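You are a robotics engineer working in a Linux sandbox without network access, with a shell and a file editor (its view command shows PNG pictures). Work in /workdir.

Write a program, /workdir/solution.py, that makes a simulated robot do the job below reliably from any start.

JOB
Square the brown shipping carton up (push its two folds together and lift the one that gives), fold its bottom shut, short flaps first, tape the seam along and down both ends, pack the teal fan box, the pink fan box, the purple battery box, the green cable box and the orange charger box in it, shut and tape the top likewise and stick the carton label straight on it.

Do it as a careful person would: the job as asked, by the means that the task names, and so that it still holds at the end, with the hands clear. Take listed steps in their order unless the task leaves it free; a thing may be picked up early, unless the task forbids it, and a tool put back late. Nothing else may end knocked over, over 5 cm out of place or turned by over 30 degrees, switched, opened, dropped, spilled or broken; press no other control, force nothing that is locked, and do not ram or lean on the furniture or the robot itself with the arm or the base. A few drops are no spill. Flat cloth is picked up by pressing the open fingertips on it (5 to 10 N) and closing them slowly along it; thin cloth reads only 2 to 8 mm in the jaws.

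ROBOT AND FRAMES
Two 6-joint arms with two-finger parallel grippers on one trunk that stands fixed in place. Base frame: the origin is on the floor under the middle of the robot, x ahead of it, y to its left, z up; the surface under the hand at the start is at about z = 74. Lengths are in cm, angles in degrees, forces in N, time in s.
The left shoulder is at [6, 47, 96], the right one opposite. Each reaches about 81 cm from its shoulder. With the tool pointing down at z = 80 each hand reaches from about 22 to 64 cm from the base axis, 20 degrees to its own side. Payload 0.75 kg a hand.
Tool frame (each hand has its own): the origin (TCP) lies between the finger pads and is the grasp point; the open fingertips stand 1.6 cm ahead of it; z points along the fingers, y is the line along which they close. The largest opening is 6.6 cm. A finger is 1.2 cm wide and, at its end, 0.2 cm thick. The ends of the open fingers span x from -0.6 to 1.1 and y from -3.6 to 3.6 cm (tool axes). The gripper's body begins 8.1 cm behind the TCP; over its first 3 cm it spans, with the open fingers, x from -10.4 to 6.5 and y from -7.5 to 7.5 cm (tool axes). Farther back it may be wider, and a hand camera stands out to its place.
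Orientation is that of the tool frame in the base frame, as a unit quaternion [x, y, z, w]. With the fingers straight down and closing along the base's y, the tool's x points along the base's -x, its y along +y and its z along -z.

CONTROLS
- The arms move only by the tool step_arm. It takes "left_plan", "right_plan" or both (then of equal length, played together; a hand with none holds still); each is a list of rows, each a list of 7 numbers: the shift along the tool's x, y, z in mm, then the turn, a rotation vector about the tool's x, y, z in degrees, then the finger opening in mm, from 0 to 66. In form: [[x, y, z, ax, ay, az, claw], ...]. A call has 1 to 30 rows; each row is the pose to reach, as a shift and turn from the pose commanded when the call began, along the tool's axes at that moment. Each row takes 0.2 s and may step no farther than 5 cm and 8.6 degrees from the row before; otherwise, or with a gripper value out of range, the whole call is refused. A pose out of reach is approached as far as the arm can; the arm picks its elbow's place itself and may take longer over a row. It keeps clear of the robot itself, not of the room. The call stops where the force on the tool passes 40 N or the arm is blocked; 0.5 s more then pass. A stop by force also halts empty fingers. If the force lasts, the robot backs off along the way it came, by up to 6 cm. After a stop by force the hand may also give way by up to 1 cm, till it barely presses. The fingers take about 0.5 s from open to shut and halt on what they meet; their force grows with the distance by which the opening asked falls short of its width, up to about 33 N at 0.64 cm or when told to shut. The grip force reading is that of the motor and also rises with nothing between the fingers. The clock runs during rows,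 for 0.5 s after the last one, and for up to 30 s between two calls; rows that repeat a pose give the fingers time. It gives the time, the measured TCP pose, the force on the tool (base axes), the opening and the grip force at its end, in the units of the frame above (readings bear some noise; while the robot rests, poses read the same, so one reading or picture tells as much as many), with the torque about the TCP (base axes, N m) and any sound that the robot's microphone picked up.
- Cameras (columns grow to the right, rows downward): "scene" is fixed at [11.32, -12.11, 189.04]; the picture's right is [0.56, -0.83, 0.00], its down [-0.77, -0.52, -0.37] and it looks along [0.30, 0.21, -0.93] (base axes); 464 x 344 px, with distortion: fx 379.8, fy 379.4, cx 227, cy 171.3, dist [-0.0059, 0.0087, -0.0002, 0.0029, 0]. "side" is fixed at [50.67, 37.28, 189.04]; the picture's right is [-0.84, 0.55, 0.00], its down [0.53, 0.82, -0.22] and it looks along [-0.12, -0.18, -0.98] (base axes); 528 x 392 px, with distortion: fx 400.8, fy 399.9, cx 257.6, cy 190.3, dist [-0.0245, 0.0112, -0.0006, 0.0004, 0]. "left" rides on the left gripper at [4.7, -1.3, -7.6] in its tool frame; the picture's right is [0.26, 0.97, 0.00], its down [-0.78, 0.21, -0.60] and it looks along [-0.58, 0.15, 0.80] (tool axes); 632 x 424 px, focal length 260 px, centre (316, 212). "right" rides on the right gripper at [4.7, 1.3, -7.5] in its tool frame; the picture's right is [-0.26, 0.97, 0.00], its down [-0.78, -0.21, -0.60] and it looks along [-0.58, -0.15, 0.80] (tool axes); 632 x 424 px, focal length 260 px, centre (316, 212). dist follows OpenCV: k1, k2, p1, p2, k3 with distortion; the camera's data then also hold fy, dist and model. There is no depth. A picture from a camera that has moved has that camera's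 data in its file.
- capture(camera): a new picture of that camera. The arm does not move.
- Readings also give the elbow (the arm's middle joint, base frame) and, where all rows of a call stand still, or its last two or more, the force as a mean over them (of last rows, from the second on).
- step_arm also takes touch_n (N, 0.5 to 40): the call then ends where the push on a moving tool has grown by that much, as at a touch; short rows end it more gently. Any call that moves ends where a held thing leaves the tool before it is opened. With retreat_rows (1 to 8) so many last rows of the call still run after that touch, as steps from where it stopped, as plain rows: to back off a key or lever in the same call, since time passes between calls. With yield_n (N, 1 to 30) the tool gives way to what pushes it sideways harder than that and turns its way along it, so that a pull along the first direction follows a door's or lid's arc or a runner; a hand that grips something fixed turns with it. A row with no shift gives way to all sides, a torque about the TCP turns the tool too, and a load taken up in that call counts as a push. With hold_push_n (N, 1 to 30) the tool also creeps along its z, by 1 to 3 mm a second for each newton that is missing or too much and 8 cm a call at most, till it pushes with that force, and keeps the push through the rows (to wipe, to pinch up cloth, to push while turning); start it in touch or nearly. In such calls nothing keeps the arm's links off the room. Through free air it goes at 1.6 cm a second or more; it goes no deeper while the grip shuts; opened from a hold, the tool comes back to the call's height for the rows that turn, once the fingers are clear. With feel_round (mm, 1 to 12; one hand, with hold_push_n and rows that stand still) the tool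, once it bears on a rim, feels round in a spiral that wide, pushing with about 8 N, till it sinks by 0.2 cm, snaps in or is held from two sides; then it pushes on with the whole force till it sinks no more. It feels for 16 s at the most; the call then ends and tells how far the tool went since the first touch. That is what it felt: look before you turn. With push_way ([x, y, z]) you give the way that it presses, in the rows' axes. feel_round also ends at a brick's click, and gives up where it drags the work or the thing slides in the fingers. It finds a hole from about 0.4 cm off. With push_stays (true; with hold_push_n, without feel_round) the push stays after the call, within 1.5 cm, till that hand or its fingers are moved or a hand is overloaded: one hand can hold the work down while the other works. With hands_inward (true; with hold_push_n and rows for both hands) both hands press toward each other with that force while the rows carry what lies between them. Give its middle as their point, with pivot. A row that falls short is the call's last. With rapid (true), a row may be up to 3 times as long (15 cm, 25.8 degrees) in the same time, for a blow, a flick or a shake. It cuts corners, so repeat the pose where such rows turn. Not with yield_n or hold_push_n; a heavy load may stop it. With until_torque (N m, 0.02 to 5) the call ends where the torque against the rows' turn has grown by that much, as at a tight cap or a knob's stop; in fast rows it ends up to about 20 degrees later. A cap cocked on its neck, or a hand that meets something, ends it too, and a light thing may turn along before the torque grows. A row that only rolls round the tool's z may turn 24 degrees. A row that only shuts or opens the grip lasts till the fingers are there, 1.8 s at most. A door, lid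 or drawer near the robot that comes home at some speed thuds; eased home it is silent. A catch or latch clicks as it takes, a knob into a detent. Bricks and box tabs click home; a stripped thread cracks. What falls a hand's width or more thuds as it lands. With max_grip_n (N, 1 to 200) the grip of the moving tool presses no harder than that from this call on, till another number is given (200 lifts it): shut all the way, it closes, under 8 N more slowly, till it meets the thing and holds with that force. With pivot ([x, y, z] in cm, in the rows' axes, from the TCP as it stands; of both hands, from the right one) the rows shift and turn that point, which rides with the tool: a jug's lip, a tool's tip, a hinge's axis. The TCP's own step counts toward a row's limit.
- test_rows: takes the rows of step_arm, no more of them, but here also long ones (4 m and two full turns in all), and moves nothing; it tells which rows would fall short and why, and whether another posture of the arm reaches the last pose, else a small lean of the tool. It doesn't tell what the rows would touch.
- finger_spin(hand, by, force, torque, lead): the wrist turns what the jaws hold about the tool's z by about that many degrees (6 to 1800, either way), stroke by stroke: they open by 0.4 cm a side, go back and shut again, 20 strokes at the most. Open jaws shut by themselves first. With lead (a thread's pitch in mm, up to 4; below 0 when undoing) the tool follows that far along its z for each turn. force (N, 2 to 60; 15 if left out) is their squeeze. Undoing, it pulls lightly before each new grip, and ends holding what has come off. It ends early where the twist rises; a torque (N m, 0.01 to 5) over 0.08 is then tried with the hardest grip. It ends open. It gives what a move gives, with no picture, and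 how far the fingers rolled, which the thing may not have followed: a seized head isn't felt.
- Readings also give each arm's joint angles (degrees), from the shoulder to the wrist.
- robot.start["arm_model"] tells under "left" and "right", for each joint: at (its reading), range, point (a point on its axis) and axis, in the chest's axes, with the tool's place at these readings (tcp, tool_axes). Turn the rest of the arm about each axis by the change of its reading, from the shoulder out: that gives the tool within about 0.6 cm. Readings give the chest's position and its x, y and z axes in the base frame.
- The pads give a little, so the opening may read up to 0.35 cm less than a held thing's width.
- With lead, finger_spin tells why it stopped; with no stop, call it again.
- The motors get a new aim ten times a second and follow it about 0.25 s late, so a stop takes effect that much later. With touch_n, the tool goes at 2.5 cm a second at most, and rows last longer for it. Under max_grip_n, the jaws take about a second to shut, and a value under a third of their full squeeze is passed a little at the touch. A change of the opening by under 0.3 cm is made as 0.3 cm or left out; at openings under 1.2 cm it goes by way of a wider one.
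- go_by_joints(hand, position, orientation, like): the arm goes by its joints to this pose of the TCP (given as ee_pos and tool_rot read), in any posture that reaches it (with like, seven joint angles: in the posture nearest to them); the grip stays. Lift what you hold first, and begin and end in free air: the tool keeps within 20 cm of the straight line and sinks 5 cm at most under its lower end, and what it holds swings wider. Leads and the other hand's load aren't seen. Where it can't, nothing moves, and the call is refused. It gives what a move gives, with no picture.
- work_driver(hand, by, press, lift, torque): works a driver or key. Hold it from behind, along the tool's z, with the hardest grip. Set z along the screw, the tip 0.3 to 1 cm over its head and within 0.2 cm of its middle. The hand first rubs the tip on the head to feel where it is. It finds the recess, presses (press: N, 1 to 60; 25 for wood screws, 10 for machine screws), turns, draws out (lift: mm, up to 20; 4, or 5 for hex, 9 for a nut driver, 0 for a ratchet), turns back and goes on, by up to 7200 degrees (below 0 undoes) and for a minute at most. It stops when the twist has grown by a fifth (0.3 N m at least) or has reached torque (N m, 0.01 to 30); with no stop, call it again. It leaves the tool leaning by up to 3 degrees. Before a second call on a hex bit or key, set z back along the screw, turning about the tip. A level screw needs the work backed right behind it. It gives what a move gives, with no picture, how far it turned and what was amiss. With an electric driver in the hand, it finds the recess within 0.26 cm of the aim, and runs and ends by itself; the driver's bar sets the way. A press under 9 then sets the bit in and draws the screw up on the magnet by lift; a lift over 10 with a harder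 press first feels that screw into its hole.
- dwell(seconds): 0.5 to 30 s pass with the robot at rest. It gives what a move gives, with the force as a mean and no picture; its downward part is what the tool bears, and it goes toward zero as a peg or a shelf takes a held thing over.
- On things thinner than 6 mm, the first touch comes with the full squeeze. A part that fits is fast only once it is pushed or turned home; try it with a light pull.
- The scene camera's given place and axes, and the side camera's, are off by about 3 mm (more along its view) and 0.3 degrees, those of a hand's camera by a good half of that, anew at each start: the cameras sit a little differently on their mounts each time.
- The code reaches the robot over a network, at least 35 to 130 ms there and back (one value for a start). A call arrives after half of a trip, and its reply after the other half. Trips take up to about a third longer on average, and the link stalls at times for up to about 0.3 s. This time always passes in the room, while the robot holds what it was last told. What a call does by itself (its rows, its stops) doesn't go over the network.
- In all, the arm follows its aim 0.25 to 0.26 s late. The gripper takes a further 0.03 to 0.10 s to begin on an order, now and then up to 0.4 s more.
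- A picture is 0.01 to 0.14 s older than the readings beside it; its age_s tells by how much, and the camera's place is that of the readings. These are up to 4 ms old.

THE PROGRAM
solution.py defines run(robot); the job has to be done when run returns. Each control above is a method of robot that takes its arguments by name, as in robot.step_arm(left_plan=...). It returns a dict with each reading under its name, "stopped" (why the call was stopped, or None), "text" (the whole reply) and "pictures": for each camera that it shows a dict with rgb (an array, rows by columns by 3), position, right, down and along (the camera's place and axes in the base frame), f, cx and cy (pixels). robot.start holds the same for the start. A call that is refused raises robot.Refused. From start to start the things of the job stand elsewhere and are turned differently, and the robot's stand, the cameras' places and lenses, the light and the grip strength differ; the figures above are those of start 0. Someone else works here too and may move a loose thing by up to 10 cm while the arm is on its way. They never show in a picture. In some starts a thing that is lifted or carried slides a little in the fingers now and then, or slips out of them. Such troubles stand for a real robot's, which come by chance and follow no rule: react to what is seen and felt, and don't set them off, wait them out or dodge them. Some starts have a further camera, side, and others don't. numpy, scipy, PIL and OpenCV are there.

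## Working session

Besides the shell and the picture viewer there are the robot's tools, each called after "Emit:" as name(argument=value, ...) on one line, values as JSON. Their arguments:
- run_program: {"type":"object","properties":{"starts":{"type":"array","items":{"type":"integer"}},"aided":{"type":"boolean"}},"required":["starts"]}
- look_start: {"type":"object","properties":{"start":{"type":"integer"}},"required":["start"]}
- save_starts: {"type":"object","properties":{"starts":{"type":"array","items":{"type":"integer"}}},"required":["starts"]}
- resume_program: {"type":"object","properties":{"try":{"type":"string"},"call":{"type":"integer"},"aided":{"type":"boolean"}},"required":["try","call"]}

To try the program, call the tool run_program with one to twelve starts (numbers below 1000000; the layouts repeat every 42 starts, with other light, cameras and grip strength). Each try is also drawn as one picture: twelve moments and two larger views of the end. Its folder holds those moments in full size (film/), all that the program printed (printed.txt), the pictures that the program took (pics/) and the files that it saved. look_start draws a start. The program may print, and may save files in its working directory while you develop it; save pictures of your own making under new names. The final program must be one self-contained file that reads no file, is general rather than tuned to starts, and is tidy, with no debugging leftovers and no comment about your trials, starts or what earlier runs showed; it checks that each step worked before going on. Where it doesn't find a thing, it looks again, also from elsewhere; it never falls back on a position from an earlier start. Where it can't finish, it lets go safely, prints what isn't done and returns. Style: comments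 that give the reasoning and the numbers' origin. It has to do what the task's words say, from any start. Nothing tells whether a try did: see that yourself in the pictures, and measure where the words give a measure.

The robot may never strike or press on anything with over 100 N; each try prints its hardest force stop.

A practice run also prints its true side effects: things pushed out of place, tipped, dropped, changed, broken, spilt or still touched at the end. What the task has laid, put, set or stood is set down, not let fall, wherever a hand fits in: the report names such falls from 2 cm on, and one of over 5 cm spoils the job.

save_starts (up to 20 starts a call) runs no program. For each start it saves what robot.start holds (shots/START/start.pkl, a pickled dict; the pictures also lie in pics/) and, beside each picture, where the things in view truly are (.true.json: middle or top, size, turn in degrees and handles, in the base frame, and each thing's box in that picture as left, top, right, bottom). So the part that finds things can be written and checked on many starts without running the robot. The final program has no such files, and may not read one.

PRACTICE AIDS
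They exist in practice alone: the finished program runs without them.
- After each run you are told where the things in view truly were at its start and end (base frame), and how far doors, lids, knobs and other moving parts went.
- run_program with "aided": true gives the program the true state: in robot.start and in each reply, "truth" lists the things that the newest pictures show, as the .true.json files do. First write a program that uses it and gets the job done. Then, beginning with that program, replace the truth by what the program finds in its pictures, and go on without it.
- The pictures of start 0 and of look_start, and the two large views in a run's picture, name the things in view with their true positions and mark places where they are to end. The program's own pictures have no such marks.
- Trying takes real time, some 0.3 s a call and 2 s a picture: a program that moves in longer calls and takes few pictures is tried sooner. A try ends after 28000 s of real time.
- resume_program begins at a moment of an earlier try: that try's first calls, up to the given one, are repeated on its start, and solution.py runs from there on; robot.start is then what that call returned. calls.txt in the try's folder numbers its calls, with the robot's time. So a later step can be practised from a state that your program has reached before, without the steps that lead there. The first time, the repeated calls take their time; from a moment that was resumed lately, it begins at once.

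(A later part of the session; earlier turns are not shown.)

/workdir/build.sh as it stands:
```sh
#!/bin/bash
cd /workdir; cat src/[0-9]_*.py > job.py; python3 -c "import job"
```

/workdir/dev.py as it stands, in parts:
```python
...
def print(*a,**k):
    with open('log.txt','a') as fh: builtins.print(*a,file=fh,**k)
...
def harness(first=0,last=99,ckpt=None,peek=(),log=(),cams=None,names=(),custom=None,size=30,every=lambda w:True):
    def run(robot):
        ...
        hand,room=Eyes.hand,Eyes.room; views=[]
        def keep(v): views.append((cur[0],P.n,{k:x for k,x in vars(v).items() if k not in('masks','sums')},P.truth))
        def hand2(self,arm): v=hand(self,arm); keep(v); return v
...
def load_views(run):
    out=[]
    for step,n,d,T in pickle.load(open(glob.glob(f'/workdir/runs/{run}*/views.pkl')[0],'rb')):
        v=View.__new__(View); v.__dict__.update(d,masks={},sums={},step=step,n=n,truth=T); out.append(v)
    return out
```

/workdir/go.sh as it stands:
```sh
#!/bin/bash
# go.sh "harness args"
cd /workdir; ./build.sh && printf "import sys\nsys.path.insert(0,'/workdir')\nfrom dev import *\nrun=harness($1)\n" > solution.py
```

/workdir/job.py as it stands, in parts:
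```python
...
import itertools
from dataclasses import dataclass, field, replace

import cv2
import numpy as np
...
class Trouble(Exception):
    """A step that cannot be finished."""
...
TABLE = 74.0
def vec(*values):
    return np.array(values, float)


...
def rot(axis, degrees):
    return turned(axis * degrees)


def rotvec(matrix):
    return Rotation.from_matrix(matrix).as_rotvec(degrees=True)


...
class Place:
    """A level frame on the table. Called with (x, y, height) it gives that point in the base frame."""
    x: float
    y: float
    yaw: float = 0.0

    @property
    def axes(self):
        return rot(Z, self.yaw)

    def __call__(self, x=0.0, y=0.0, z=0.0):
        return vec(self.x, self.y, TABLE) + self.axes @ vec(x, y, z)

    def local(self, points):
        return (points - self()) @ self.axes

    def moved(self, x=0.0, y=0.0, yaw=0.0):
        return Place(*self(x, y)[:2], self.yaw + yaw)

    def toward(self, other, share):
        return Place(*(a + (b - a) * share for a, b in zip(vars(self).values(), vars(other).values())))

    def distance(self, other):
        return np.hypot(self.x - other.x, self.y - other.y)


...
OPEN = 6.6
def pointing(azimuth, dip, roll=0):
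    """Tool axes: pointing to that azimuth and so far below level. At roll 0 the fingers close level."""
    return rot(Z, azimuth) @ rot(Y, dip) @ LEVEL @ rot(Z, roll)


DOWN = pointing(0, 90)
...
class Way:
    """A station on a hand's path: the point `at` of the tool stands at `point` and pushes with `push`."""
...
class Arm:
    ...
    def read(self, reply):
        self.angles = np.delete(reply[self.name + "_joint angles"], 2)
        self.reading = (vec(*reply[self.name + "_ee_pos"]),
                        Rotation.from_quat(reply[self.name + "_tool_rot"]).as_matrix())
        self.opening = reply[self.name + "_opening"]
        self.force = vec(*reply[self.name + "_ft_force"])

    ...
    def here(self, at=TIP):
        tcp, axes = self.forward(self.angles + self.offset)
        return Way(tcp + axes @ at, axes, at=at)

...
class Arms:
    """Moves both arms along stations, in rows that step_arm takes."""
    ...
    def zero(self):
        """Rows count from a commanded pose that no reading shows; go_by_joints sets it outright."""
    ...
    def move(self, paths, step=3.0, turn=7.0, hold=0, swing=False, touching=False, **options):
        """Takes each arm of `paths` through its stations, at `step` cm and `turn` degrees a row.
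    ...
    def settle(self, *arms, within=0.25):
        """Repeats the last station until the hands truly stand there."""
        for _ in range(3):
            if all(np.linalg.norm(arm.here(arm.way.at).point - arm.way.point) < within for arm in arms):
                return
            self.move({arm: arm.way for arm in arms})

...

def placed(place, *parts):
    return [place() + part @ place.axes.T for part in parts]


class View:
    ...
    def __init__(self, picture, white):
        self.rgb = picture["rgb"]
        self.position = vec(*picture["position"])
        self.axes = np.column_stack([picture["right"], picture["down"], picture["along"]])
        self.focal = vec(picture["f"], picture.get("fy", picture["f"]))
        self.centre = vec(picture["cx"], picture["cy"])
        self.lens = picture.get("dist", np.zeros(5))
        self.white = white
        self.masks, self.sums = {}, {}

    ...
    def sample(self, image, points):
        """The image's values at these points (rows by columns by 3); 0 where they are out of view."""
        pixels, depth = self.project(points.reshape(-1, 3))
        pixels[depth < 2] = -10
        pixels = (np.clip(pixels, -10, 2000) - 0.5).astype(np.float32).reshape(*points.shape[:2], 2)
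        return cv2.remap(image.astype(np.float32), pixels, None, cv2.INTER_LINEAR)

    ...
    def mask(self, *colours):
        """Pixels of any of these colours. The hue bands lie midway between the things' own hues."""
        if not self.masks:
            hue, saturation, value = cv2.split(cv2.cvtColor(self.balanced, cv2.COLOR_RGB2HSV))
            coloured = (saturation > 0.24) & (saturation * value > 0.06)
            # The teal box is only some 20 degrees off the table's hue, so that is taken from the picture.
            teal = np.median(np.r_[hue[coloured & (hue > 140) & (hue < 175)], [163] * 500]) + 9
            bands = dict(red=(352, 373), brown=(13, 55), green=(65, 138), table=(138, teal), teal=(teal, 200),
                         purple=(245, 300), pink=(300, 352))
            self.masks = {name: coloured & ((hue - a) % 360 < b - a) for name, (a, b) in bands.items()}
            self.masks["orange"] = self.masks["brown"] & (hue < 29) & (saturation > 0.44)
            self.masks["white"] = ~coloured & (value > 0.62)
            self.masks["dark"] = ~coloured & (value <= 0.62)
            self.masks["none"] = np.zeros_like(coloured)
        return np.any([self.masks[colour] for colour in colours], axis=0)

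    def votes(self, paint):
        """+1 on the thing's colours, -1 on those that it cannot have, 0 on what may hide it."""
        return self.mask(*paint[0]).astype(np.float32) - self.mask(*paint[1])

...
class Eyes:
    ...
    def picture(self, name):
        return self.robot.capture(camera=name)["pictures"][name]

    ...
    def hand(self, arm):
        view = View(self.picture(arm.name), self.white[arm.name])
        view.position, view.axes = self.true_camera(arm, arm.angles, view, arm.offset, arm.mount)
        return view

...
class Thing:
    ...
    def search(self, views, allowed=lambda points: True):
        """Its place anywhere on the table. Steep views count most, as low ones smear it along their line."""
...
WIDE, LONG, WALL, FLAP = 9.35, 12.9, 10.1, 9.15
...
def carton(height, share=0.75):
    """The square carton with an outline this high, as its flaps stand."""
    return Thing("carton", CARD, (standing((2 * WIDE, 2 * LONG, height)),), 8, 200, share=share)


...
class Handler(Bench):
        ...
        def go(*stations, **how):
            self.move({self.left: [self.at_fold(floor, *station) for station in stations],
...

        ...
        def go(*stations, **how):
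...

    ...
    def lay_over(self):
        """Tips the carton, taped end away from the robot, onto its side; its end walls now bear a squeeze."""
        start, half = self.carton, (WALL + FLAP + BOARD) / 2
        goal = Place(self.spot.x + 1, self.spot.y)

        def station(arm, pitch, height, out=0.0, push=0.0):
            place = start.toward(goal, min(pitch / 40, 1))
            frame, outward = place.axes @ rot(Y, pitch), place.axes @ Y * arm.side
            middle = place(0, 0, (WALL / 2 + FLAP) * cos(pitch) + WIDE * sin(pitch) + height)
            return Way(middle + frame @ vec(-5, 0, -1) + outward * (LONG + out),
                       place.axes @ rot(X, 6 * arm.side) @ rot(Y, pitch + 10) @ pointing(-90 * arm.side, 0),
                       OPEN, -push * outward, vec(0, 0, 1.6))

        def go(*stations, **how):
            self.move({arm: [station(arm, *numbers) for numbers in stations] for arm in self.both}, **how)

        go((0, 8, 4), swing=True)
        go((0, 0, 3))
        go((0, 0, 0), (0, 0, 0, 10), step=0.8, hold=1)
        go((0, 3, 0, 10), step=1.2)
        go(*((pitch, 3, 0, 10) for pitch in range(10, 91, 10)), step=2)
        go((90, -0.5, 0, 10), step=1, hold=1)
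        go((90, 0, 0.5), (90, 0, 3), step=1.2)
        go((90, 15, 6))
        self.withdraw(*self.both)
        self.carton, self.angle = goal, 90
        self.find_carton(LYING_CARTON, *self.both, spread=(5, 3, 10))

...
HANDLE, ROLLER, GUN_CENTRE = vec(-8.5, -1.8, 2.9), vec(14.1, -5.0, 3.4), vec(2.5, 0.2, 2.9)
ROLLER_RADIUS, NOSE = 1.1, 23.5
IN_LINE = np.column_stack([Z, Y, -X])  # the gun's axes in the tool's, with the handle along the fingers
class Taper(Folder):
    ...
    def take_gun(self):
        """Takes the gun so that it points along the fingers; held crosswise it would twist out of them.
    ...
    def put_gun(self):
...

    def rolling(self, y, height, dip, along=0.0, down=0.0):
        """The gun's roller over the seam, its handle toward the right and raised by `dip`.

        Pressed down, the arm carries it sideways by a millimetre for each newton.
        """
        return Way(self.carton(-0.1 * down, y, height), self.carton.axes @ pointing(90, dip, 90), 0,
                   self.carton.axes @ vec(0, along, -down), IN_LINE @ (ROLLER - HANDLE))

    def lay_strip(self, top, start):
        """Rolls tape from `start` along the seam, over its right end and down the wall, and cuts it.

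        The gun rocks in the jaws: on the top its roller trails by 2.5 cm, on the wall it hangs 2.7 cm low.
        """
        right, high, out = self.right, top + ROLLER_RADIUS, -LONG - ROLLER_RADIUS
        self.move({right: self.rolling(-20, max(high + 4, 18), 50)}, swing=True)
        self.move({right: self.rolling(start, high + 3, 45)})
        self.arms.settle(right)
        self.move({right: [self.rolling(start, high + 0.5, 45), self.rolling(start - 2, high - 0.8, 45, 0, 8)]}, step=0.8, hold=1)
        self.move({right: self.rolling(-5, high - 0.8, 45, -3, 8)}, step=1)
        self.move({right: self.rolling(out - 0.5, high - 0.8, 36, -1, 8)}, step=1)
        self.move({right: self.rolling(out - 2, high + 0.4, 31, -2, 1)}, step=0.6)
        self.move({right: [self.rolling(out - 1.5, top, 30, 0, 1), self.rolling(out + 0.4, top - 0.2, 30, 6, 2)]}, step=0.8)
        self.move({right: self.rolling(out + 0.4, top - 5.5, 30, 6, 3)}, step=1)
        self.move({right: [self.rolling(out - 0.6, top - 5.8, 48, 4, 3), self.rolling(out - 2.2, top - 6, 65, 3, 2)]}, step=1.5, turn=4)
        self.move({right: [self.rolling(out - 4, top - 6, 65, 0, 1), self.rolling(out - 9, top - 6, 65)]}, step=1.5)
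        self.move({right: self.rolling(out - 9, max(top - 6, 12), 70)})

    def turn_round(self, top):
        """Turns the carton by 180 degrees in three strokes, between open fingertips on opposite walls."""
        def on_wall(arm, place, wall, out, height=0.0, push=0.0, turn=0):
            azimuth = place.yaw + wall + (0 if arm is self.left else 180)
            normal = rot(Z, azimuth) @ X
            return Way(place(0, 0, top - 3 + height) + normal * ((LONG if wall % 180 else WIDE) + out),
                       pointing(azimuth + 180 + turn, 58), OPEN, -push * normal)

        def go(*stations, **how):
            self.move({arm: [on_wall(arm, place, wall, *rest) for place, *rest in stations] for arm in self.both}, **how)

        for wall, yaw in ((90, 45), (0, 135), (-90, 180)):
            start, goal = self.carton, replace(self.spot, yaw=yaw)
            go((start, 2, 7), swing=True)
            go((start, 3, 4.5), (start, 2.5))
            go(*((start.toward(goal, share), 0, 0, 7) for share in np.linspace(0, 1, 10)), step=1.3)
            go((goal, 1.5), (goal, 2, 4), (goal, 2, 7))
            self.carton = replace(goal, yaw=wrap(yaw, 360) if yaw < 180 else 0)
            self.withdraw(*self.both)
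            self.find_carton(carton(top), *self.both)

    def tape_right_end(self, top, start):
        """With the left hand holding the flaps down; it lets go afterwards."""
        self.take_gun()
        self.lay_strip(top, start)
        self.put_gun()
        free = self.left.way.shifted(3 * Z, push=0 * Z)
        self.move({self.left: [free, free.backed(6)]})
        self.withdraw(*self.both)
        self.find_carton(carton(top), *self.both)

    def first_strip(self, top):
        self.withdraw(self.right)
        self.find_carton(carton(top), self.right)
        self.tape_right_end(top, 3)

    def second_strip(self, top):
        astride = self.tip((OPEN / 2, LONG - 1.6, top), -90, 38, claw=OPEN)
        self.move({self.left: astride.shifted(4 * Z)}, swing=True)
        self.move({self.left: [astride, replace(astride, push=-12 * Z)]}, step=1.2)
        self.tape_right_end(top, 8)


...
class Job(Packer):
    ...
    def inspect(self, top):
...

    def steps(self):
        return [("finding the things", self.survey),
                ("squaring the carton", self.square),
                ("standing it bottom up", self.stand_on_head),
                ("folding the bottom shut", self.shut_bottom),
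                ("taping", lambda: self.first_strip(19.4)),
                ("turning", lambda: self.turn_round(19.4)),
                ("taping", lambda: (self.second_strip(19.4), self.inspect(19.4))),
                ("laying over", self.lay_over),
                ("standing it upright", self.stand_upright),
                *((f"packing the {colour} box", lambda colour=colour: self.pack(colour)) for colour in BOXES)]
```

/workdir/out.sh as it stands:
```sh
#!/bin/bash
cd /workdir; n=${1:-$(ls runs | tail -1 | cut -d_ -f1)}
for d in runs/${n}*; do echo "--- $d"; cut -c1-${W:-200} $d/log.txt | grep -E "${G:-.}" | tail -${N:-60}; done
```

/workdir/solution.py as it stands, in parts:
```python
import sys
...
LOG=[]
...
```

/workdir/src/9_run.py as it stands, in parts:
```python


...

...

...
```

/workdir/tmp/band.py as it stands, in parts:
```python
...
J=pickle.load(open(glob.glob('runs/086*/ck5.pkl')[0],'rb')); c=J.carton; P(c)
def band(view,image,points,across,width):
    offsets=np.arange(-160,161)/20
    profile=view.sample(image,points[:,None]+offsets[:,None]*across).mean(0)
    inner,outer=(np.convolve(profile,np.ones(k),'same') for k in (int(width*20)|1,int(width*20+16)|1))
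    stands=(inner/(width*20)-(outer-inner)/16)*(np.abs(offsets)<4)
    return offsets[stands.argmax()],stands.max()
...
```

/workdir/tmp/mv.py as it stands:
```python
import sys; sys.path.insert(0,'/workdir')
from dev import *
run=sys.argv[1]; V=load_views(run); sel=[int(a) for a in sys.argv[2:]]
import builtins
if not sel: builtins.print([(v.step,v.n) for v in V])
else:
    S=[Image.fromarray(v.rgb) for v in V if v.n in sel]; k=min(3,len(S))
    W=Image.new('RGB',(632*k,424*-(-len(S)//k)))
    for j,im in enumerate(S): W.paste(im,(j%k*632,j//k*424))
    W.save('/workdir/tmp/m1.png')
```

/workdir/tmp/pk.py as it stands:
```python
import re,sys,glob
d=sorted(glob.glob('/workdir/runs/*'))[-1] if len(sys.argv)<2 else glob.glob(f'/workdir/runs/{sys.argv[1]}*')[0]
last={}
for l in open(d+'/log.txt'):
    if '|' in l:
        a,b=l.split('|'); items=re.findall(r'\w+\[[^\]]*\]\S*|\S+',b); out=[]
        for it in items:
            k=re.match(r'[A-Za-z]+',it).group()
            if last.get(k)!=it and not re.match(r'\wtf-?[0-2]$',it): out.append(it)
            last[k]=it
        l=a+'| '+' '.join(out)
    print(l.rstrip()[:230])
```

```bash
cd /workdir; python3 - <<'E'
def sub(fn,a,b):
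    s=open(fn).read(); assert s.count(a)==1,(fn,a,s.count(a)); open(fn,'w').write(s.replace(a,b))
sub('src/2_eyes.py','''    def votes(self, paint):''','''    def band(self, image, points, across, width):
        """How far `across` from these points a band of this width stands out in the image, and by how much."""
        offsets, count = np.arange(-160, 161) / 20, int(width * 20)
        profile = self.sample(image, points[:, None] + offsets[:, None] * across).mean(0)
        inner, outer = (np.convolve(profile, np.ones(k), "same") for k in (count + 1, count + 17))
        contrast = (inner / (count + 1) - (outer - inner) / 16) * (np.abs(offsets) < 4)
        return offsets[contrast.argmax()], contrast.max()

    def votes(self, paint):''')
sub('src/2_eyes.py','''            self.masks["orange"] =''','''            self.tan, self.shade = saturation * self.masks["brown"], -np.log(value + 0.02)
            self.masks["orange"] =''')
s=open('src/2_eyes.py').read()
a=s.index("    @property\n    def balanced"); b=s.index("    def band(")
s=s[:a]+'''    @cached_property
    def hsv(self):
        return cv2.split(cv2.cvtColor(cv2.GaussianBlur((self.rgb / self.white).astype(np.float32), (0, 0), 0.6),
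                                      cv2.COLOR_RGB2HSV))

    @cached_property
    def masks(self):
        """The hue bands lie midway between the things' own hues."""
        hue, saturation, value = self.hsv
        coloured = (saturation > 0.24) & (saturation * value > 0.06)
        # The teal box is only some 20 degrees off the table's hue, so that is taken from the picture.
        teal = np.median(np.r_[hue[coloured & (hue > 140) & (hue < 175)], [163] * 500]) + 9
        bands = dict(red=(352, 373), brown=(13, 55), green=(65, 138), table=(138, teal), teal=(teal, 200),
                     purple=(245, 300), pink=(300, 352))
        masks = {name: coloured & ((hue - a) % 360 < b - a) for name, (a, b) in bands.items()}
        return dict(masks, orange=masks["brown"] & (hue < 29) & (saturation > 0.44), white=~coloured & (value > 0.62),
                    dark=~coloured & (value <= 0.62), none=np.zeros_like(coloured))

    def mask(self, *colours):
        return np.any([self.masks[colour] for colour in colours], axis=0)

    @property
    def tan(self):
        """How deep a brown each pixel is: about 0.4 on the card and 0.7 on the tape."""
        return self.hsv[1] * self.masks["brown"]

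    @property
    def shade(self):
        return -np.log(self.hsv[2] + 0.02)

'''+s[b:]
s=s.replace("self.masks, self.sums = {}, {}","self.sums = {}")
open('src/2_eyes.py','w').write(s)
sub('src/1_arms.py','from dataclasses import dataclass, field, replace\n','from dataclasses import dataclass, field, replace\nfrom functools import cached_property\n')
sub('dev.py',"not in('masks','sums')","not in('masks','sums','hsv')")
sub('dev.py',"masks={},sums={}","sums={}")
s=open('src/7_tape.py').read()
a=s.index("    def rolling("); b=s.index("    def turn_round(")
s=s[:a]+'''    def rolling(self, y, height, dip, along=0.0, down=0.0):
        """The gun's roller over the seam, its handle toward the right and raised by `dip`.

        Pressed down, the arm carries it sideways by a millimetre for each newton.
        """
        twist = rot(Y, self.twist)
        return Way(self.carton(-0.1 * down, y, height), self.carton.axes @ pointing(90, dip, 90) @ twist.T, 0,
                   self.carton.axes @ vec(0, along, -down), twist @ IN_LINE @ (ROLLER - HANDLE))

    def aim_gun(self, top, start, taped):
        """Hovers over the seam and finds how far the gun is twisted between the pads.

        The tape only takes within 1.3 cm of the seam, which is 3 degrees of twist. The left hand looks
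        along the seam, or along the strip that lies on it, and sees the tape at the gun's nose.
        """
        right, across, self.twist = self.right, self.carton.axes @ X, 0.0
        self.move({right: self.rolling(-20, max(top + 5, 18), 50)}, swing=True)
        for _ in range(4):
            self.move({right: self.rolling(start, top + ROLLER_RADIUS + 3, 45)})
            self.arms.settle(right)
            view, roller = self.eyes.hand(self.left), right.here(right.way.at).point
            nose, clear = view.band(view.tan, roller + self.carton.axes @ Y + np.outer(np.linspace(0, 2, 8), Z), across, TAPE)
            line = np.array([self.carton(0, y, top) for y in np.linspace(start + 1, 11.5, 20)])
            seam, plain = view.band(view.tan, line, across, TAPE) if taped else view.band(view.shade, line, across, 0.3)
            print('aim', np.round([nose, clear, seam, plain], 2))
            if clear < 0.15:
                break
            off = nose - (seam if plain > 0.1 and abs(seam) < 1.5 else 0)
            self.twist -= np.degrees(off / NOSE)
            if abs(off) < 0.7:
                return
        raise Trouble("the tape gun sits askew in the hand")

    def lay_strip(self, top, start):
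        """Rolls tape from `start` along the seam, over its right end and down the wall, and cuts it.

        It has been laid if it rips off the roll on each stretch and only snaps at the blade.
        The gun rocks in the jaws: on the top its roller trails by 2.5 cm, on the wall it hangs 2.7 cm low.
        """
        right, high, out = self.right, top + ROLLER_RADIUS, -LONG - ROLLER_RADIUS

        def roll(*stations, **how):
            self.arms.heard.clear()
            self.move({right: [self.rolling(*station) for station in stations]}, **how)
            return " ".join(self.arms.heard)

        roll((start, high + 2, 45))
        stretches = [roll((start, high + 0.5, 45), (start - 2, high - 0.8, 45, 0, 8), (start - 4, high - 0.8, 45, -2, 8), step=0.8)]
        if "rip" not in stretches[0]:
            roll((start - 4, high + 3, 45))
            return False
        stretches += [roll((-5, high - 0.8, 45, -3, 8), (out - 0.5, high - 0.8, 36, -1, 8), step=1)]
        corner = roll((out - 2, high + 0.4, 31, -2, 1), step=0.6)
        corner += roll((out - 1.5, top, 30, 0, 1), (out + 0.4, top - 0.2, 30, 6, 2), step=0.8)
        stretches += [roll((out + 0.4, top - 5.5, 30, 6, 3), step=1)]
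        cut = roll((out - 0.6, top - 5.8, 48, 4, 3), (out - 2.2, top - 6, 65, 3, 2), step=1.5, turn=4)
        cut += roll((out - 4, top - 6, 65, 0, 1), (out - 9, top - 6, 65), step=1.5)
        print('strip', stretches, corner, cut)
        return all("rip" in heard for heard in stretches) and "snap" not in "".join(stretches) + corner and "snap" in cut

'''+s[b:]
s=s.replace("ROLLER_RADIUS, NOSE = 1.1, 23.5","ROLLER_RADIUS, NOSE, TAPE = 1.1, 23.5, 4.8")
s=s.replace('''    def tape_right_end(self, top, start):
        """With the left hand holding the flaps down; it lets go afterwards."""
        self.take_gun()
        self.lay_strip(top, start)
        self.put_gun()
''','''    def tape_right_end(self, top, start, taped):
        """With the left hand holding the flaps down; it lets go afterwards."""
        for _ in range(4):
            self.take_gun()
            self.aim_gun(top, start, taped)
            laid = self.lay_strip(top, start)
            self.move({self.right: self.rolling(-23, max(self.right.way.point[2] - TABLE, 12), 70)})
            self.put_gun()
            if laid:
                break
        else:
            raise Trouble("the tape does not take")
''').replace("self.tape_right_end(top, 3)","self.tape_right_end(top, 3, False)").replace("self.tape_right_end(top, 8)","self.tape_right_end(top, 8, True)")
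open('src/7_tape.py','w').write(s)
sub('src/9_run.py','(self.second_strip(19.4), self.inspect(19.4))','self.second_strip(19.4)')
sub('src/5_carton.py','''        go(*((pitch, 3, 0, 10) for pitch in range(10, 91, 10)), step=2)
''','''        for pitch in range(10, 91, 20):
            go((pitch, 3, 0, 10), step=2)
''')
E
./go.sh "4,13,ckpt='081',peek=(10,11,12,13),log=(4,6,7),cams=('scene',),names=('gun','teal','pink','purple','green','orange'),size=24,every=lambda w:'stow' in w or 'roll' in w or 'go:107' in w or 'go:108' in w or 'go:109' in w"; grep -n "def go" job.py
```

```text
943:        def go(*stations, **how):
1050:        def go(*stations, **how):
1085:        def go(*stations, **how):
1302:        def go(*stations, **how):
```

Emit:
resume_program(try="081_start13", call=112, aided=true)

```text
start 13: the program ran to its end; ended at 313 s after 87 calls; force stops 0; side effects: set carton back bottom is still touched; set carton right bottom is still touched; set carton front bottom is still touched; set gun is still touched; picture: runs/095_start13/film.png
truly, at the start (base frame, cm): brown shipping carton middle [31.7, 21.4, 74.2], turned -85.0 degrees; teal fan box middle [54.3, 35.9, 77.3], turned 176.0 degrees; brown shipping carton inside top [27.3, 21.0, 83.3], turned -85.0 degrees; pink fan box middle [52.5, 50.7, 77.3], turned -108.0 degrees; purple battery box middle [24.6, 47.3, 75.2], turned 79.0 degrees; green cable box middle [35.6, 38.8, 75.2], turned -166.0 degrees; orange charger box middle [32.9, 48.0, 75.7], turned -128.0 degrees; carton label middle [59.6, -34.6, 81.5], turned -96.0 degrees; brown shipping carton back wall middle [33.1, 3.4, 75.2], turned to 178.0 degrees (shut 90.0, open 0.0); brown shipping carton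 back bottom flap middle [23.5, 2.7, 75.2], turned to 0.0 degrees (shut 90.0, open 0.0); brown shipping carton right wall middle [33.4, -0.1, 74.5], turned to 2.0 degrees (shut 90.0, open 0.0); brown shipping carton right bottom flap middle [24.2, -0.8, 74.5], turned to -0.0 degrees (shut 90.0, open 0.0); brown shipping carton back top flap middle [42.7, 4.2, 75.2], turned to 0.0 degrees (shut 90.0, open 0.0); brown shipping carton right top flap middle [42.6, 0.7, 74.5], turned to -0.0 degrees (shut 90.0, open 0.0); brown shipping carton front bottom flap middle [22.1, 20.6, 74.2], turned to 0.0 degrees (shut 90.0, open 0.0); brown shipping carton left wall middle [31.4, 24.9, 74.9], turned to 2.0 degrees (shut 90.0, open 0.0)
truly, at the end (base frame, cm): brown shipping carton middle [45.6, 4.4, 88.1], turned 92.0 degrees; teal fan box middle [54.6, 35.8, 77.3], turned 177.0 degrees; brown shipping carton inside top [36.4, 4.0, 92.6], turned 92.0 degrees; pink fan box middle [52.5, 50.7, 77.3], turned -108.0 degrees; purple battery box middle [24.6, 47.3, 75.2], turned 79.0 degrees; green cable box middle [35.6, 38.8, 75.2], turned -166.0 degrees; orange charger box middle [32.9, 48.0, 75.7], turned -128.0 degrees; carton label middle [59.6, -34.6, 81.5], turned -96.0 degrees; brown shipping carton right bottom flap middle [35.9, 12.4, 92.8], turned to 90.0 degrees (shut 90.0, open 0.0); brown shipping carton right wall middle [35.9, 16.9, 88.1], turned to 88.2 degrees (shut 90.0, open 0.0); red tape gun middle [35.7, 6.7, 110.0], turned 97.0 degrees; brown shipping carton back bottom flap middle [31.8, 4.4, 93.2], turned to 90.3 degrees (shut 90.0, open 0.0); brown shipping carton front bottom flap middle [41.0, 4.2, 93.2], turned to 90.3 degrees (shut 90.0, open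 0.0); brown shipping carton back wall middle [27.2, 4.2, 88.1], turned to 91.8 degrees (shut 90.0, open 0.0); brown shipping carton left bottom flap middle [36.8, -3.8, 92.8], turned to 90.0 degrees (shut 90.0, open 0.0); brown shipping carton back top flap middle [27.2, 4.2, 78.5], turned to 0.1 degrees (shut 90.0, open 0.0)
truly, parts that move: brown shipping carton back wall turns from 90 (shut) to 0 (open) degrees: 178 at the start, 91.8 to 178 on the way, 91.8 at the end; brown shipping carton back bottom flap turns from 90 (shut) to 0 (open) degrees: 0 at the start, 0 to 90.3 on the way, 90.3 at the end; brown shipping carton right wall turns from 90 (shut) to 0 (open) degrees: 2 at the start, 2 to 88.2 on the way, 88.2 at the end; brown shipping carton right bottom flap turns from 90 (shut) to 0 (open) degrees: -0 at the start, -0 to 90 on the way, 90 at the end; brown shipping carton back top flap turns from 90 (shut) to 0 (open) degrees: 0 at the start, 0 to 2.2 on the way, 0.1 at the end; brown shipping carton right top flap turns from 90 (shut) to 0 (open) degrees: -0 at the start, -0 to -0 on the way, 0 at the end; brown shipping carton front bottom flap turns from 90 (shut) to 0 (open) degrees: 0 at the start, 0 to 90.3 on the way, 90.3 at the end; brown shipping carton left wall turns from 90 (shut) to 0 (open) degrees: 2 at the start, 2 to 88.2 on the way, 88.2 at the end
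```

```bash
cd /workdir; python3 tmp/pk.py | grep -v "'heard': 'rip" | sed -E 's/p\[[^]]*\] //; s/gun\[[^]]*\]//' | cut -c1-150
```

```text
resumed, hands off by 0.03 C[24.9 3.8 88.1]-83/90 ftf1
approach tape gun [ 39.  -28.5  10.9] [ 39.  -28.5  10.8]
aim [0.  0.4 0.2 0.5]
#131 roll:1277 R e[0.0 -0.1 -0.1] F[6 7 -2] o2.2 | C[25.0 3.8 88.1]-83/90 green[35.6 38.8 75.2]-166/0 97/90 roller[33.6 8.3 95.5]45 orange[32.9 48.0 7
#132 roll:1277 R e[0.2 -0.6 0.0] F[3 4 6] o2.3 | 95/89 roller[33.5 5.8 94.5]40
#133 roll:1277 R e[0.1 -1.0 -0.3] F[4 1 3] o2.3 | 95/88 roller[34.8 -8.1 94.4]31
#134 roll:1277 R e[0.2 -0.9 -0.4] F[-1 2 -2] o2.2 | C[25.1 3.8 88.1]-83/90 95/89 roller[36.2 -11.8 92.6]36
#135 roll:1277 R e[-0.0 -0.1 0.4] F[5 -6 -1] o2.3 | 95/89 roller[35.7 -9.6 90.6]37
#136 roll:1277 R e[0.2 -0.2 0.2] F[0 -6 1] o2.3 | 95/89 roller[35.7 -9.5 85.2]37
#137 roll:1277 R e[-0.1 0.5 0.8] F[-3 -6 -2] o2.3 | 92/89 roller[35.9 -13.1 86.0]71
   ! 138 {'heard': 'snap'}
#138 roll:1277 R e[0.2 0.1 0.4] F[5 3 -2] o2.3 | 92/88 roller[37.1 -20.1 85.6]71
strip ['rip, rip', 'rip, rip', 'rip'] rip snap
== 4 taping: call 151 t=248 cpu=1 carton 34.2 4.4 6 | C[24.9 3.9 88.1]-83/90
== 5 turning: call 178 t=283 cpu=1 carton 36.4 4.0 2 | C[45.5 4.4 88.1]92/90
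approach tape gun [ 39.  -28.5  10.8] [ 39.  -28.8  10.3]
aim [-0.2  0.5 -0.9  0.1]
aim [-0.9  0.5  2.2  0.1]
aim [ 0.   0.5 -0.9  0.1]
aim [-1.   0.5  3.   0.2]
FAILED in 6 call 199 Trouble('the tape gun sits askew in the hand') ['<lambda>:1450', 'second_strip:1341', 'tape_right_end:1319', 'aim_gun:1265']
```

```bash
cd /workdir; python3 tmp/mv.py 095 | tail -c 120; python3 - <<'E'
import sys
sys.path.insert(0,'/workdir')
from dev import *
V=load_views('095'); v=V[-4]
W=Image.new('RGB',(1264,424)); W.paste(Image.fromarray(v.rgb),(0,0)); W.paste(Image.fromarray((v.tan*300).clip(0,255).astype('uint8')),(632,0)); W.save('tmp/m1.png')
E
```

```text
(5, 167), (5, 168), (5, 169), (5, 176), (5, 176), (5, 177), (5, 178), (6, 182), (6, 191), (6, 193), (6, 196), (6, 199)]
```

View /workdir/tmp/m1.png

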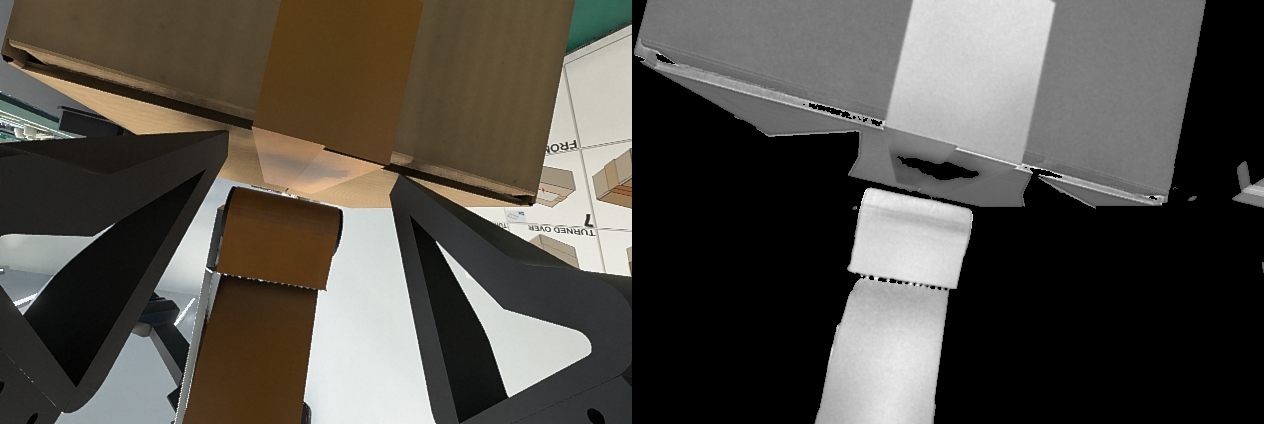

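```bash
cd /workdir; python3 - <<'E'
def sub(fn,a,b):
    s=open(fn).read(); assert s.count(a)==1,(fn,a,s.count(a)); open(fn,'w').write(s.replace(a,b))
sub('src/7_tape.py','''            line = np.array([self.carton(0, y, top) for y in np.linspace(start + 1, 11.5, 20)])
            seam, plain = view.band(view.tan, line, across, TAPE) if taped else view.band(view.shade, line, across, 0.3)
''','''            if taped:
                seam, plain = view.band(view.tan, line(self.carton(0, LONG, top - 1), -2 * Z), across, TAPE)
            else:
                seam, plain = view.band(view.shade, line(self.carton(0, 5, top), 6 * ahead), across, 0.3)
''')
sub('src/7_tape.py','roller + self.carton.axes @ Y + np.outer(np.linspace(0, 2, 8), Z)','line(roller + ahead, 2 * Z)')
sub('src/7_tape.py','right, across, self.twist = self.right, self.carton.axes @ X, 0.0','right, (across, ahead, _), self.twist = self.right, self.carton.axes.T, 0.0')
sub('src/7_tape.py','or along the strip that lies on it, and','or at the first strip\'s end, and')
sub('src/2_eyes.py','''def placed(''','''def line(start, by):
    return np.linspace(start, start + by, 16)


def placed(''')
E
./go.sh "4,13,ckpt='081',peek=(10,11,12,13),log=(6,7),cams=('scene',),names=('gun','teal','pink','purple','green','orange'),size=24,every=lambda w:'stow' in w or 'roll' in w or 'go:109' in w"; grep -n "def go" job.py
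```

```text
947:        def go(*stations, **how):
1054:        def go(*stations, **how):
1089:        def go(*stations, **how):
1308:        def go(*stations, **how):
```

Emit:
resume_program(try="081_start13", call=112, aided=true)

```text
start 13: the program ran to its end; ended at 465 s after 190 calls; force stops 1, the hardest at 44 N; side effects: set pack is still touched; set carton right top is still touched; picture: runs/096_start13/film.png
truly, at the start (base frame, cm): brown shipping carton middle [31.7, 21.4, 74.2], turned -85.0 degrees; teal fan box middle [54.3, 35.9, 77.3], turned 176.0 degrees; brown shipping carton inside top [27.3, 21.0, 83.3], turned -85.0 degrees; pink fan box middle [52.5, 50.7, 77.3], turned -108.0 degrees; purple battery box middle [24.6, 47.3, 75.2], turned 79.0 degrees; green cable box middle [35.6, 38.8, 75.2], turned -166.0 degrees; orange charger box middle [32.9, 48.0, 75.7], turned -128.0 degrees; carton label middle [59.6, -34.6, 81.5], turned -96.0 degrees; brown shipping carton back wall middle [33.1, 3.4, 75.2], turned to 178.0 degrees (shut 90.0, open 0.0); brown shipping carton back bottom flap middle [23.5, 2.7, 75.2], turned to 0.0 degrees (shut 90.0, open 0.0); brown shipping carton right wall middle [33.4, -0.1, 74.5], turned to 2.0 degrees (shut 90.0, open 0.0); brown shipping carton right bottom flap middle [24.2, -0.8, 74.5], turned to -0.0 degrees (shut 90.0, open 0.0); brown shipping carton back top flap middle [42.7, 4.2, 75.2], turned to 0.0 degrees (shut 90.0, open 0.0); brown shipping carton right top flap middle [42.6, 0.7, 74.5], turned to -0.0 degrees (shut 90.0, open 0.0); brown shipping carton front bottom flap middle [22.1, 20.6, 74.2], turned to 0.0 degrees (shut 90.0, open 0.0); brown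 shipping carton left wall middle [31.4, 24.9, 74.9], turned to 2.0 degrees (shut 90.0, open 0.0)
truly, at the end (base frame, cm): brown shipping carton middle [23.1, -11.9, 79.2], turned 84.0 degrees; teal fan box middle [37.6, -12.4, 78.0], turned 86.0 degrees; brown shipping carton inside top [32.2, -12.8, 74.8], turned 84.0 degrees; pink fan box middle [26.3, -11.5, 78.0], turned 84.0 degrees; purple battery box middle [37.8, 2.3, 83.6], turned 0.0 degrees; green cable box middle [35.6, 38.8, 75.2], turned -166.0 degrees; orange charger box middle [32.9, 48.0, 75.7], turned -128.0 degrees; carton label middle [59.6, -34.6, 81.5], turned -96.0 degrees; brown shipping carton right top flap middle [33.4, -1.7, 88.1], turned to 22.6 degrees (shut 90.0, open 0.0); brown shipping carton right wall middle [33.5, 0.1, 79.2], turned to 88.2 degrees (shut 90.0, open 0.0); brown shipping carton right bottom flap middle [33.2, -4.5, 74.5], turned to 89.8 degrees (shut 90.0, open 0.0); brown shipping carton back top flap middle [41.4, -13.2, 88.9], turned to -0.4 degrees (shut 90.0, open 0.0); brown shipping carton back wall middle [41.4, -13.2, 79.2], turned to 91.8 degrees (shut 90.0, open 0.0); brown shipping carton back bottom flap middle [36.9, -12.7, 74.2], turned to 90.1 degrees (shut 90.0, open 0.0); brown shipping carton front top flap middle [23.0, -11.9, 88.9], turned to -1.4 degrees (shut 90.0, open 0.0); brown shipping carton front bottom flap middle [27.6, -12.4, 74.2], turned to 90.1 degrees (shut 90.0, open 0.0)
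truly, parts that move: brown shipping carton back wall turns from 90 (shut) to 0 (open) degrees: 178 at the start, 91.8 to 178 on the way, 91.8 at the end; brown shipping carton back bottom flap turns from 90 (shut) to 0 (open) degrees: 0 at the start, 0 to 90.3 on the way, 90.1 at the end; brown shipping carton right wall turns from 90 (shut) to 0 (open) degrees: 2 at the start, 2 to 88.2 on the way, 88.2 at the end; brown shipping carton right bottom flap turns from 90 (shut) to 0 (open) degrees: -0 at the start, -0 to 90 on the way, 89.8 at the end; brown shipping carton back top flap turns from 90 (shut) to 0 (open) degrees: 0 at the start, -0.7 to 2.2 on the way, -0.4 at the end; brown shipping carton right top flap turns from 90 (shut) to 0 (open) degrees: -0 at the start, -2 to 22.6 on the way, 22.6 at the end; brown shipping carton front bottom flap turns from 90 (shut) to 0 (open) degrees: 0 at the start, 0 to 90.3 on the way, 90.1 at the end; brown shipping carton left wall turns from 90 (shut) to 0 (open) degrees: 2 at the start, 2 to 88.2 on the way, 88.2 at the end
```

```bash
cd /workdir; python3 tmp/pk.py | grep -v "'heard': 'rip" | sed -E 's/p\[[^]]*\] //; s/gun\[[^]]*\]//' | cut -c1-150
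```

```text
resumed, hands off by 0.03 C[24.9 3.8 88.1]-83/90 ftf1
approach tape gun [ 39.  -28.5  10.9] [ 38.9 -28.5  10.8]
aim [0.1 0.4 0.2 0.5]
   ! 134 {'heard': 'snap'}
strip ['rip, rip', 'rip, rip', 'rip'] rip snap
== 4 taping: call 147 t=244 cpu=1 carton 34.1 4.5 6 | C[24.9 4.0 88.1]-83/90 green[35.6 38.8 75.2]-166/0 orange[32.9 48.0 75.7]-128/0 pink[52.5 50.7 7
== 5 turning: call 174 t=279 cpu=1 carton 32.3 3.8 2 | C[41.4 4.2 88.1]93/90
approach tape gun [ 38.9 -28.5  10.8] [ 39.1 -28.5  10.2]
aim [-1.7  0.5  0.3  0.3]
aim [0.3 0.5 0.3 0.3]
#191 roll:1283 R e[0.2 -0.0 0.2] F[5 6 -1] o2.2 | C[41.5 4.2 88.1]93/90 93/90 roller[31.9 12.7 95.4]46
#192 roll:1283 R e[0.1 -0.4 0.2] F[3 4 5] o2.3 | 91/89 roller[31.6 10.5 94.5]40
#193 roll:1283 R e[0.1 -0.8 -0.2] F[3 1 4] o2.3 | 91/88 roller[32.3 -8.3 94.6]31
#194 roll:1283 R e[0.2 -0.7 -0.2] F[0 1 -3] o2.2 | 91/89 roller[33.3 -12.3 92.4]36
#195 roll:1283 R e[0.0 -0.0 0.6] F[-0 -9 0] o2.3 | C[41.6 4.3 88.2]93/90 91/90 roller[33.1 -9.9 90.7]36
#196 roll:1283 R e[-0.0 -0.1 0.3] F[1 -7 1] o2.3 | 91/90 roller[33.0 -10.2 84.9]38
#197 roll:1283 R e[-0.1 0.5 0.9] F[-4 -8 -1] o2.3 | C[41.5 4.2 88.1]93/90 89/89 roller[33.0 -13.8 85.9]71
   ! 198 {'heard': 'snap'}
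#198 roll:1283 R e[0.2 0.1 0.7] F[4 3 -2] o2.3 | 88/89 roller[33.7 -21.0 85.7]71
strip ['rip, rip', 'rip, rip, rip', 'rip'] rip snap
== 6 taping: call 211 t=342 cpu=1 carton 32.4 3.8 2 |
#212 go:1090 L e[0.1 -0.2 0.1] F[1 0 1] o6.6 R e[0.1 0.1 -0.1] F[-0 1 3] o6.6 |
#213 go:1090 L e[0.1 -0.2 -0.2] F[-2 1 2] o6.6 R e[0.1 0.0 -0.1] F[-2 -1 2] o6.6 |
#214 go:1090 L e[-0.4 -0.1 0.1] F[-2 9 -4] o6.6 R e[-0.1 0.3 0.1] F[1 -9 -2] o6.6 | C[41.5 4.3 88.2]94/90
#215 go:1090 L e[-0.6 -0.2 -0.0] F[2 5 -6] o6.6 R e[-0.1 0.2 -0.2] F[2 -5 -4] o6.6 | C[41.3 4.3 90.8]94/89
#216 go:1090 L e[-0.5 -0.1 -0.1] F[-2 7 -5] o6.6 R e[-0.3 0.2 -0.0] F[0 -7 -5] o6.6 | C[40.7 4.1 87.1]93/68
#217 go:1090 L e[-0.5 -0.0 -0.3] F[-1 9 -3] o6.6 R e[-0.4 0.1 -0.2] F[-0 -8 -5] o6.6 | C[33.7 3.6 81.5]91/24
#218 go:1090 L e[-0.4 0.1 -0.3] F[-2 10 -1] o6.6 R e[-0.2 0.0 -0.2] F[0 -11 -5] o6.5 | C[31.8 3.6 81.8]91/10
#219 go:1090 L e[-0.1 0.2 -0.1] F[-4 10 1] o6.6 R e[-0.1 -0.0 -0.1] F[-3 -12 2] o6.5 | C[31.7 3.7 80.5]91/1
#220 go:1090 L e[-0.0 0.2 -0.0] F[-2 10 1] o6.6 R e[0.0 -0.0 -0.1] F[-3 -12 1] o6.5 | C[31.5 3.7 77.2]91/10
#221 go:1090 L e[0.2 0.2 0.6] F[-3 11 9] o6.6 R e[0.4 0.1 1.0] F[-4 -12 10] o6.6 | C[32.3 3.7 74.8]91/8
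#222 go:1090 L e[0.0 0.2 -0.1] F[3 -1 -4] o6.6 R e[0.1 0.1 -0.2] F[2 2 -3] o6.6 | C[33.5 3.7 74.2]89/0 11/0 roller[52.3 -25.9 69.3]11
#223 go:1090 L e[-0.3 0.1 -0.3] F[-0 -1 -2] o6.6 R e[-0.1 -0.0 0.1] F[1 -0 -3] o6.6 |
== 7 laying over: call 228 t=366 cpu=0 carton 33.4 3.6 -1 |
== 8 standing it upright: call 241 t=388 cpu=0 carton 33.7 4.0 -0 | C[24.6 4.0 79.2]90/90
approach teal box [54.7 35.3 -4.2] [55.1 35.2 -3.5]
== 9 packing the teal box: call 258 t=412 cpu=0 carton 33.6 4.2 -0 | teal[39.1 4.8 78.0]91/0
approach pink box [53.3 50.2 71.8] [53.3 50.3 72.2]
#273 stow:1422 L e[-0.3 -0.1 -0.1] F[1 0 -4] o5.7 | pink[52.3 50.5 98.8]-107/1
#275 stow:1425 L e[-0.2 -0.1 0.5] F[-4 7 -5] o5.7 | pink[33.1 5.8 99.3]90/1
#277 stow:1426 L e[0.5 -0.3 0.1] F[1 -1 1] o5.7 | pink[29.1 4.5 80.0]90/18
#279 stow:1427 L e[0.2 -0.1 0.6] F[2 0 13] o5.7 | pink[28.8 4.8 78.7]90/19
#281 stow:1428 L e[-0.1 -0.1 0.2] F[-1 -0 2] o6.6 | pink[28.5 4.7 78.5]90/11
#283 stow:1429 L e[-0.0 0.3 -0.3] F[0 -1 -3] o6.6 | pink[27.7 4.7 78.0]90/0
#285 stow:1430 L e[-0.1 0.2 -0.2] F[0 -1 -2] o6.6 |
== 10 packing the pink box: call 285 t=444 cpu=0 carton 33.7 4.2 -0 |
approach purple box [25.  47.1 78. ] [25.1 47.1 79.4]
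   ! 291 {'left hand out of reach, approached as far as the arm can': "row 4 (row 4: the arm would meet the robot's body; short by 0.5 cm and"}
   ! 293 {'left hand out of reach, approached as far as the arm can': "row 1 (row 1: the arm would meet the robot's body; short by 1.8 cm and"}
#298 stow:1422 L e[-0.1 -0.2 -8.3] F[-0 -1 -3] o3.9 | purple[24.3 47.2 88.5]79/1
#300 stow:1425 L e[-0.7 0.3 -6.4] F[-3 7 2] o3.9 | C[22.2 -9.2 79.2]92/90 pink[25.3 -8.4 78.0]92/0 purple[32.8 5.8 90.4]-2/16 rtf10 teal[36.7 -7.9 78.
   ! 301 {'stopped in row 8 (left hand)': 'the force on the tool passed its limit at 44 N (the readings are from '}
#302 stow:1426 L e[0.0 0.0 0.0] F[3 -4 4] o3.9 | C[23.1 -11.9 79.2]84/90 pink[26.3 -11.5 78.0]84/0 purple[37.8 2.3 83.6]0/6 rtf23 teal[37.6 -12.4 78.0
FAILED in 11 call 302 Trouble('the arm was stopped: stopped in row 8 (left hand): the force on the tool passed its limit at 44 N (the readings are fro
```

```bash
cd /workdir; cat > solution.py <<'E'
import sys,re
sys.path.insert(0,'/workdir')
from dev import *
def run(robot):
    A=Arms(robot); A.zero(); L=A.left; out=[]
    A.move({L:Way(vec(35,45,85),DOWN,OPEN)},swing=True)
    o,ax=L.sent; first=True
    for y in (25,36,47,58):
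      for dip in (90,75,115):
        res=[]
        for az in range(-150,181,30):
            if y!=47 and dip!=90: continue
            R=pointing(az,dip); xs=np.arange(32,17.4,-.5)
            rows=[np.r_[(Way(vec(x,y,74.7),R).tcp-o)@ax*10,rotvec(ax.T@R),60].tolist() for x in xs]
            r=robot.test_rows(left_plan=rows); t=r['text']
            if first: print(t[:600]); first=False
            m=re.search(r'row (\d+)',t); why='body' if 'body' in t else 'other'
            x=xs[int(m.group(1))-1] if m else 17
            res.append(f'{az}:{x}{"" if why=="body" else "?"}'); out.append((y,dip,az,x,t))
        if res: print(y,dip,*res)
    pickle.dump(out,open('probe.pkl','wb'))
E
```

```text
(no output)
```

Emit:
run_program(starts=[13], aided=true)

```text
start 13: the program ran to its end; ended at 8 s after 75 calls; force stops 0; side effects: none; picture: runs/097_start13/film.png
truly, at the start (base frame, cm): brown shipping carton middle [31.7, 21.4, 74.2], turned -85.0 degrees; teal fan box middle [54.3, 35.9, 77.3], turned 176.0 degrees; brown shipping carton inside top [27.3, 21.0, 83.3], turned -85.0 degrees; pink fan box middle [52.5, 50.7, 77.3], turned -108.0 degrees; purple battery box middle [24.6, 47.3, 75.2], turned 79.0 degrees; green cable box middle [35.6, 38.8, 75.2], turned -166.0 degrees; orange charger box middle [32.9, 48.0, 75.7], turned -128.0 degrees; carton label middle [59.6, -34.6, 81.5], turned -96.0 degrees; brown shipping carton back wall middle [33.1, 3.4, 75.2], turned to 178.0 degrees (shut 90.0, open 0.0); brown shipping carton back bottom flap middle [23.5, 2.7, 75.2], turned to 0.0 degrees (shut 90.0, open 0.0); brown shipping carton right wall middle [33.4, -0.1, 74.5], turned to 2.0 degrees (shut 90.0, open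 0.0); brown shipping carton right bottom flap middle [24.2, -0.8, 74.5], turned to -0.0 degrees (shut 90.0, open 0.0); brown shipping carton back top flap middle [42.7, 4.2, 75.2], turned to 0.0 degrees (shut 90.0, open 0.0); brown shipping carton right top flap middle [42.6, 0.7, 74.5], turned to -0.0 degrees (shut 90.0, open 0.0); brown shipping carton front bottom flap middle [22.1, 20.6, 74.2], turned to 0.0 degrees (shut 90.0, open 0.0); brown shipping carton left wall middle [31.4, 24.9, 74.9], turned to 2.0 degrees (shut 90.0, open 0.0)
truly, at the end (base frame, cm): brown shipping carton middle [31.7, 21.4, 74.2], turned -85.0 degrees; teal fan box middle [54.3, 35.9, 77.3], turned 176.0 degrees; brown shipping carton inside top [27.3, 21.0, 83.3], turned -85.0 degrees; pink fan box middle [52.5, 50.7, 77.3], turned -108.0 degrees; purple battery box middle [24.6, 47.3, 75.2], turned 79.0 degrees; green cable box middle [35.6, 38.8, 75.2], turned -166.0 degrees; orange charger box middle [32.9, 48.0, 75.7], turned -128.0 degrees; carton label middle [59.6, -34.6, 81.5], turned -96.0 degrees; brown shipping carton back wall middle [33.1, 3.4, 75.2], turned to 178.0 degrees (shut 90.0, open 0.0); brown shipping carton back bottom flap middle [23.5, 2.7, 75.2], turned to 0.0 degrees (shut 90.0, open 0.0); brown shipping carton left top flap middle [40.6, 25.6, 74.9], turned to 0.0 degrees (shut 90.0, open 0.0); brown shipping carton left wall middle [31.4, 24.9, 74.9], turned to 2.0 degrees (shut 90.0, open 0.0); brown shipping carton right wall middle [33.4, -0.1, 74.5], turned to 2.0 degrees (shut 90.0, open 0.0); brown shipping carton right bottom flap middle [24.2, -0.8, 74.5], turned to -0.0 degrees (shut 90.0, open 0.0); brown shipping carton back top flap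 middle [42.7, 4.2, 75.2], turned to 0.0 degrees (shut 90.0, open 0.0); brown shipping carton front top flap middle [41.3, 22.1, 74.2], turned to 0.0 degrees (shut 90.0, open 0.0)
truly, parts that move: brown shipping carton back wall turns from 90 (shut) to 0 (open) degrees: 178 at the start, 178 to 178 on the way, 178 at the end; brown shipping carton back bottom flap turns from 90 (shut) to 0 (open) degrees: 0 at the start, 0 to 0 on the way, 0 at the end; brown shipping carton right wall turns from 90 (shut) to 0 (open) degrees: 2 at the start, 2 to 2 on the way, 2 at the end; brown shipping carton right bottom flap turns from 90 (shut) to 0 (open) degrees: -0 at the start, -0 to -0 on the way, -0 at the end; brown shipping carton back top flap turns from 90 (shut) to 0 (open) degrees: 0 at the start, 0 to 0 on the way, 0 at the end; brown shipping carton right top flap turns from 90 (shut) to 0 (open) degrees: -0 at the start, -0 to -0 on the way, -0 at the end; brown shipping carton front bottom flap turns from 90 (shut) to 0 (open) degrees: 0 at the start, 0 to 0 on the way, 0 at the end; brown shipping carton left wall turns from 90 (shut) to 0 (open) degrees: 2 at the start, 2 to 2 on the way, 2 at the end
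```

```bash
cd /workdir; ./out.sh; cat runs/097*/printed.txt | tail -5
```

```text
--- runs/097_start13
left hand would fall short: row 20, 21, 22, 23, 24, 25, 26, 27, 28, 29, 30 (row 20: the arm would meet the robot's body; short by 0.6 cm and 0.0 degrees; no clear posture reaches the last pose from he
25 90 -150:22.5 -120:23.5 -90:23.5 -60:23.5 -30:22.5 0:23.0 30:22.5 60:23.5 90:23.5 120:23.5 150:32.0? 180:32.0?
36 90 -150:22.5 -120:23.5 -90:23.5 -60:23.5 -30:22.5 0:23.0 30:22.5 60:23.5 90:23.5 120:23.5 150:25.5 180:32.0?
47 90 -150:26.5 -120:24.0 -90:24.0 -60:23.5 -30:23.0 0:23.0 30:22.5 60:24.0 90:24.0 120:24.0 150:27.0 180:31.5?
47 75 -150:23.0 -120:23.0 -90:24.5 -60:25.5 -30:25.5 0:26.0 30:24.5 60:25.5 90:25.0 120:23.0 150:23.0 180:32.0?
47 115 -150:32.0 -120:27.0 -90:25.0 -60:22.0 -30:20.0 0:18.0 30:20.0 60:22.5 90:25.0 120:27.0 150:32.0 180:32.0
58 90 -150:26.0 -120:23.5 -90:23.5 -60:23.5 -30:22.5 0:23.0 30:21.5 60:23.5 90:23.5 120:23.5 150:22.5 180:23.0
```

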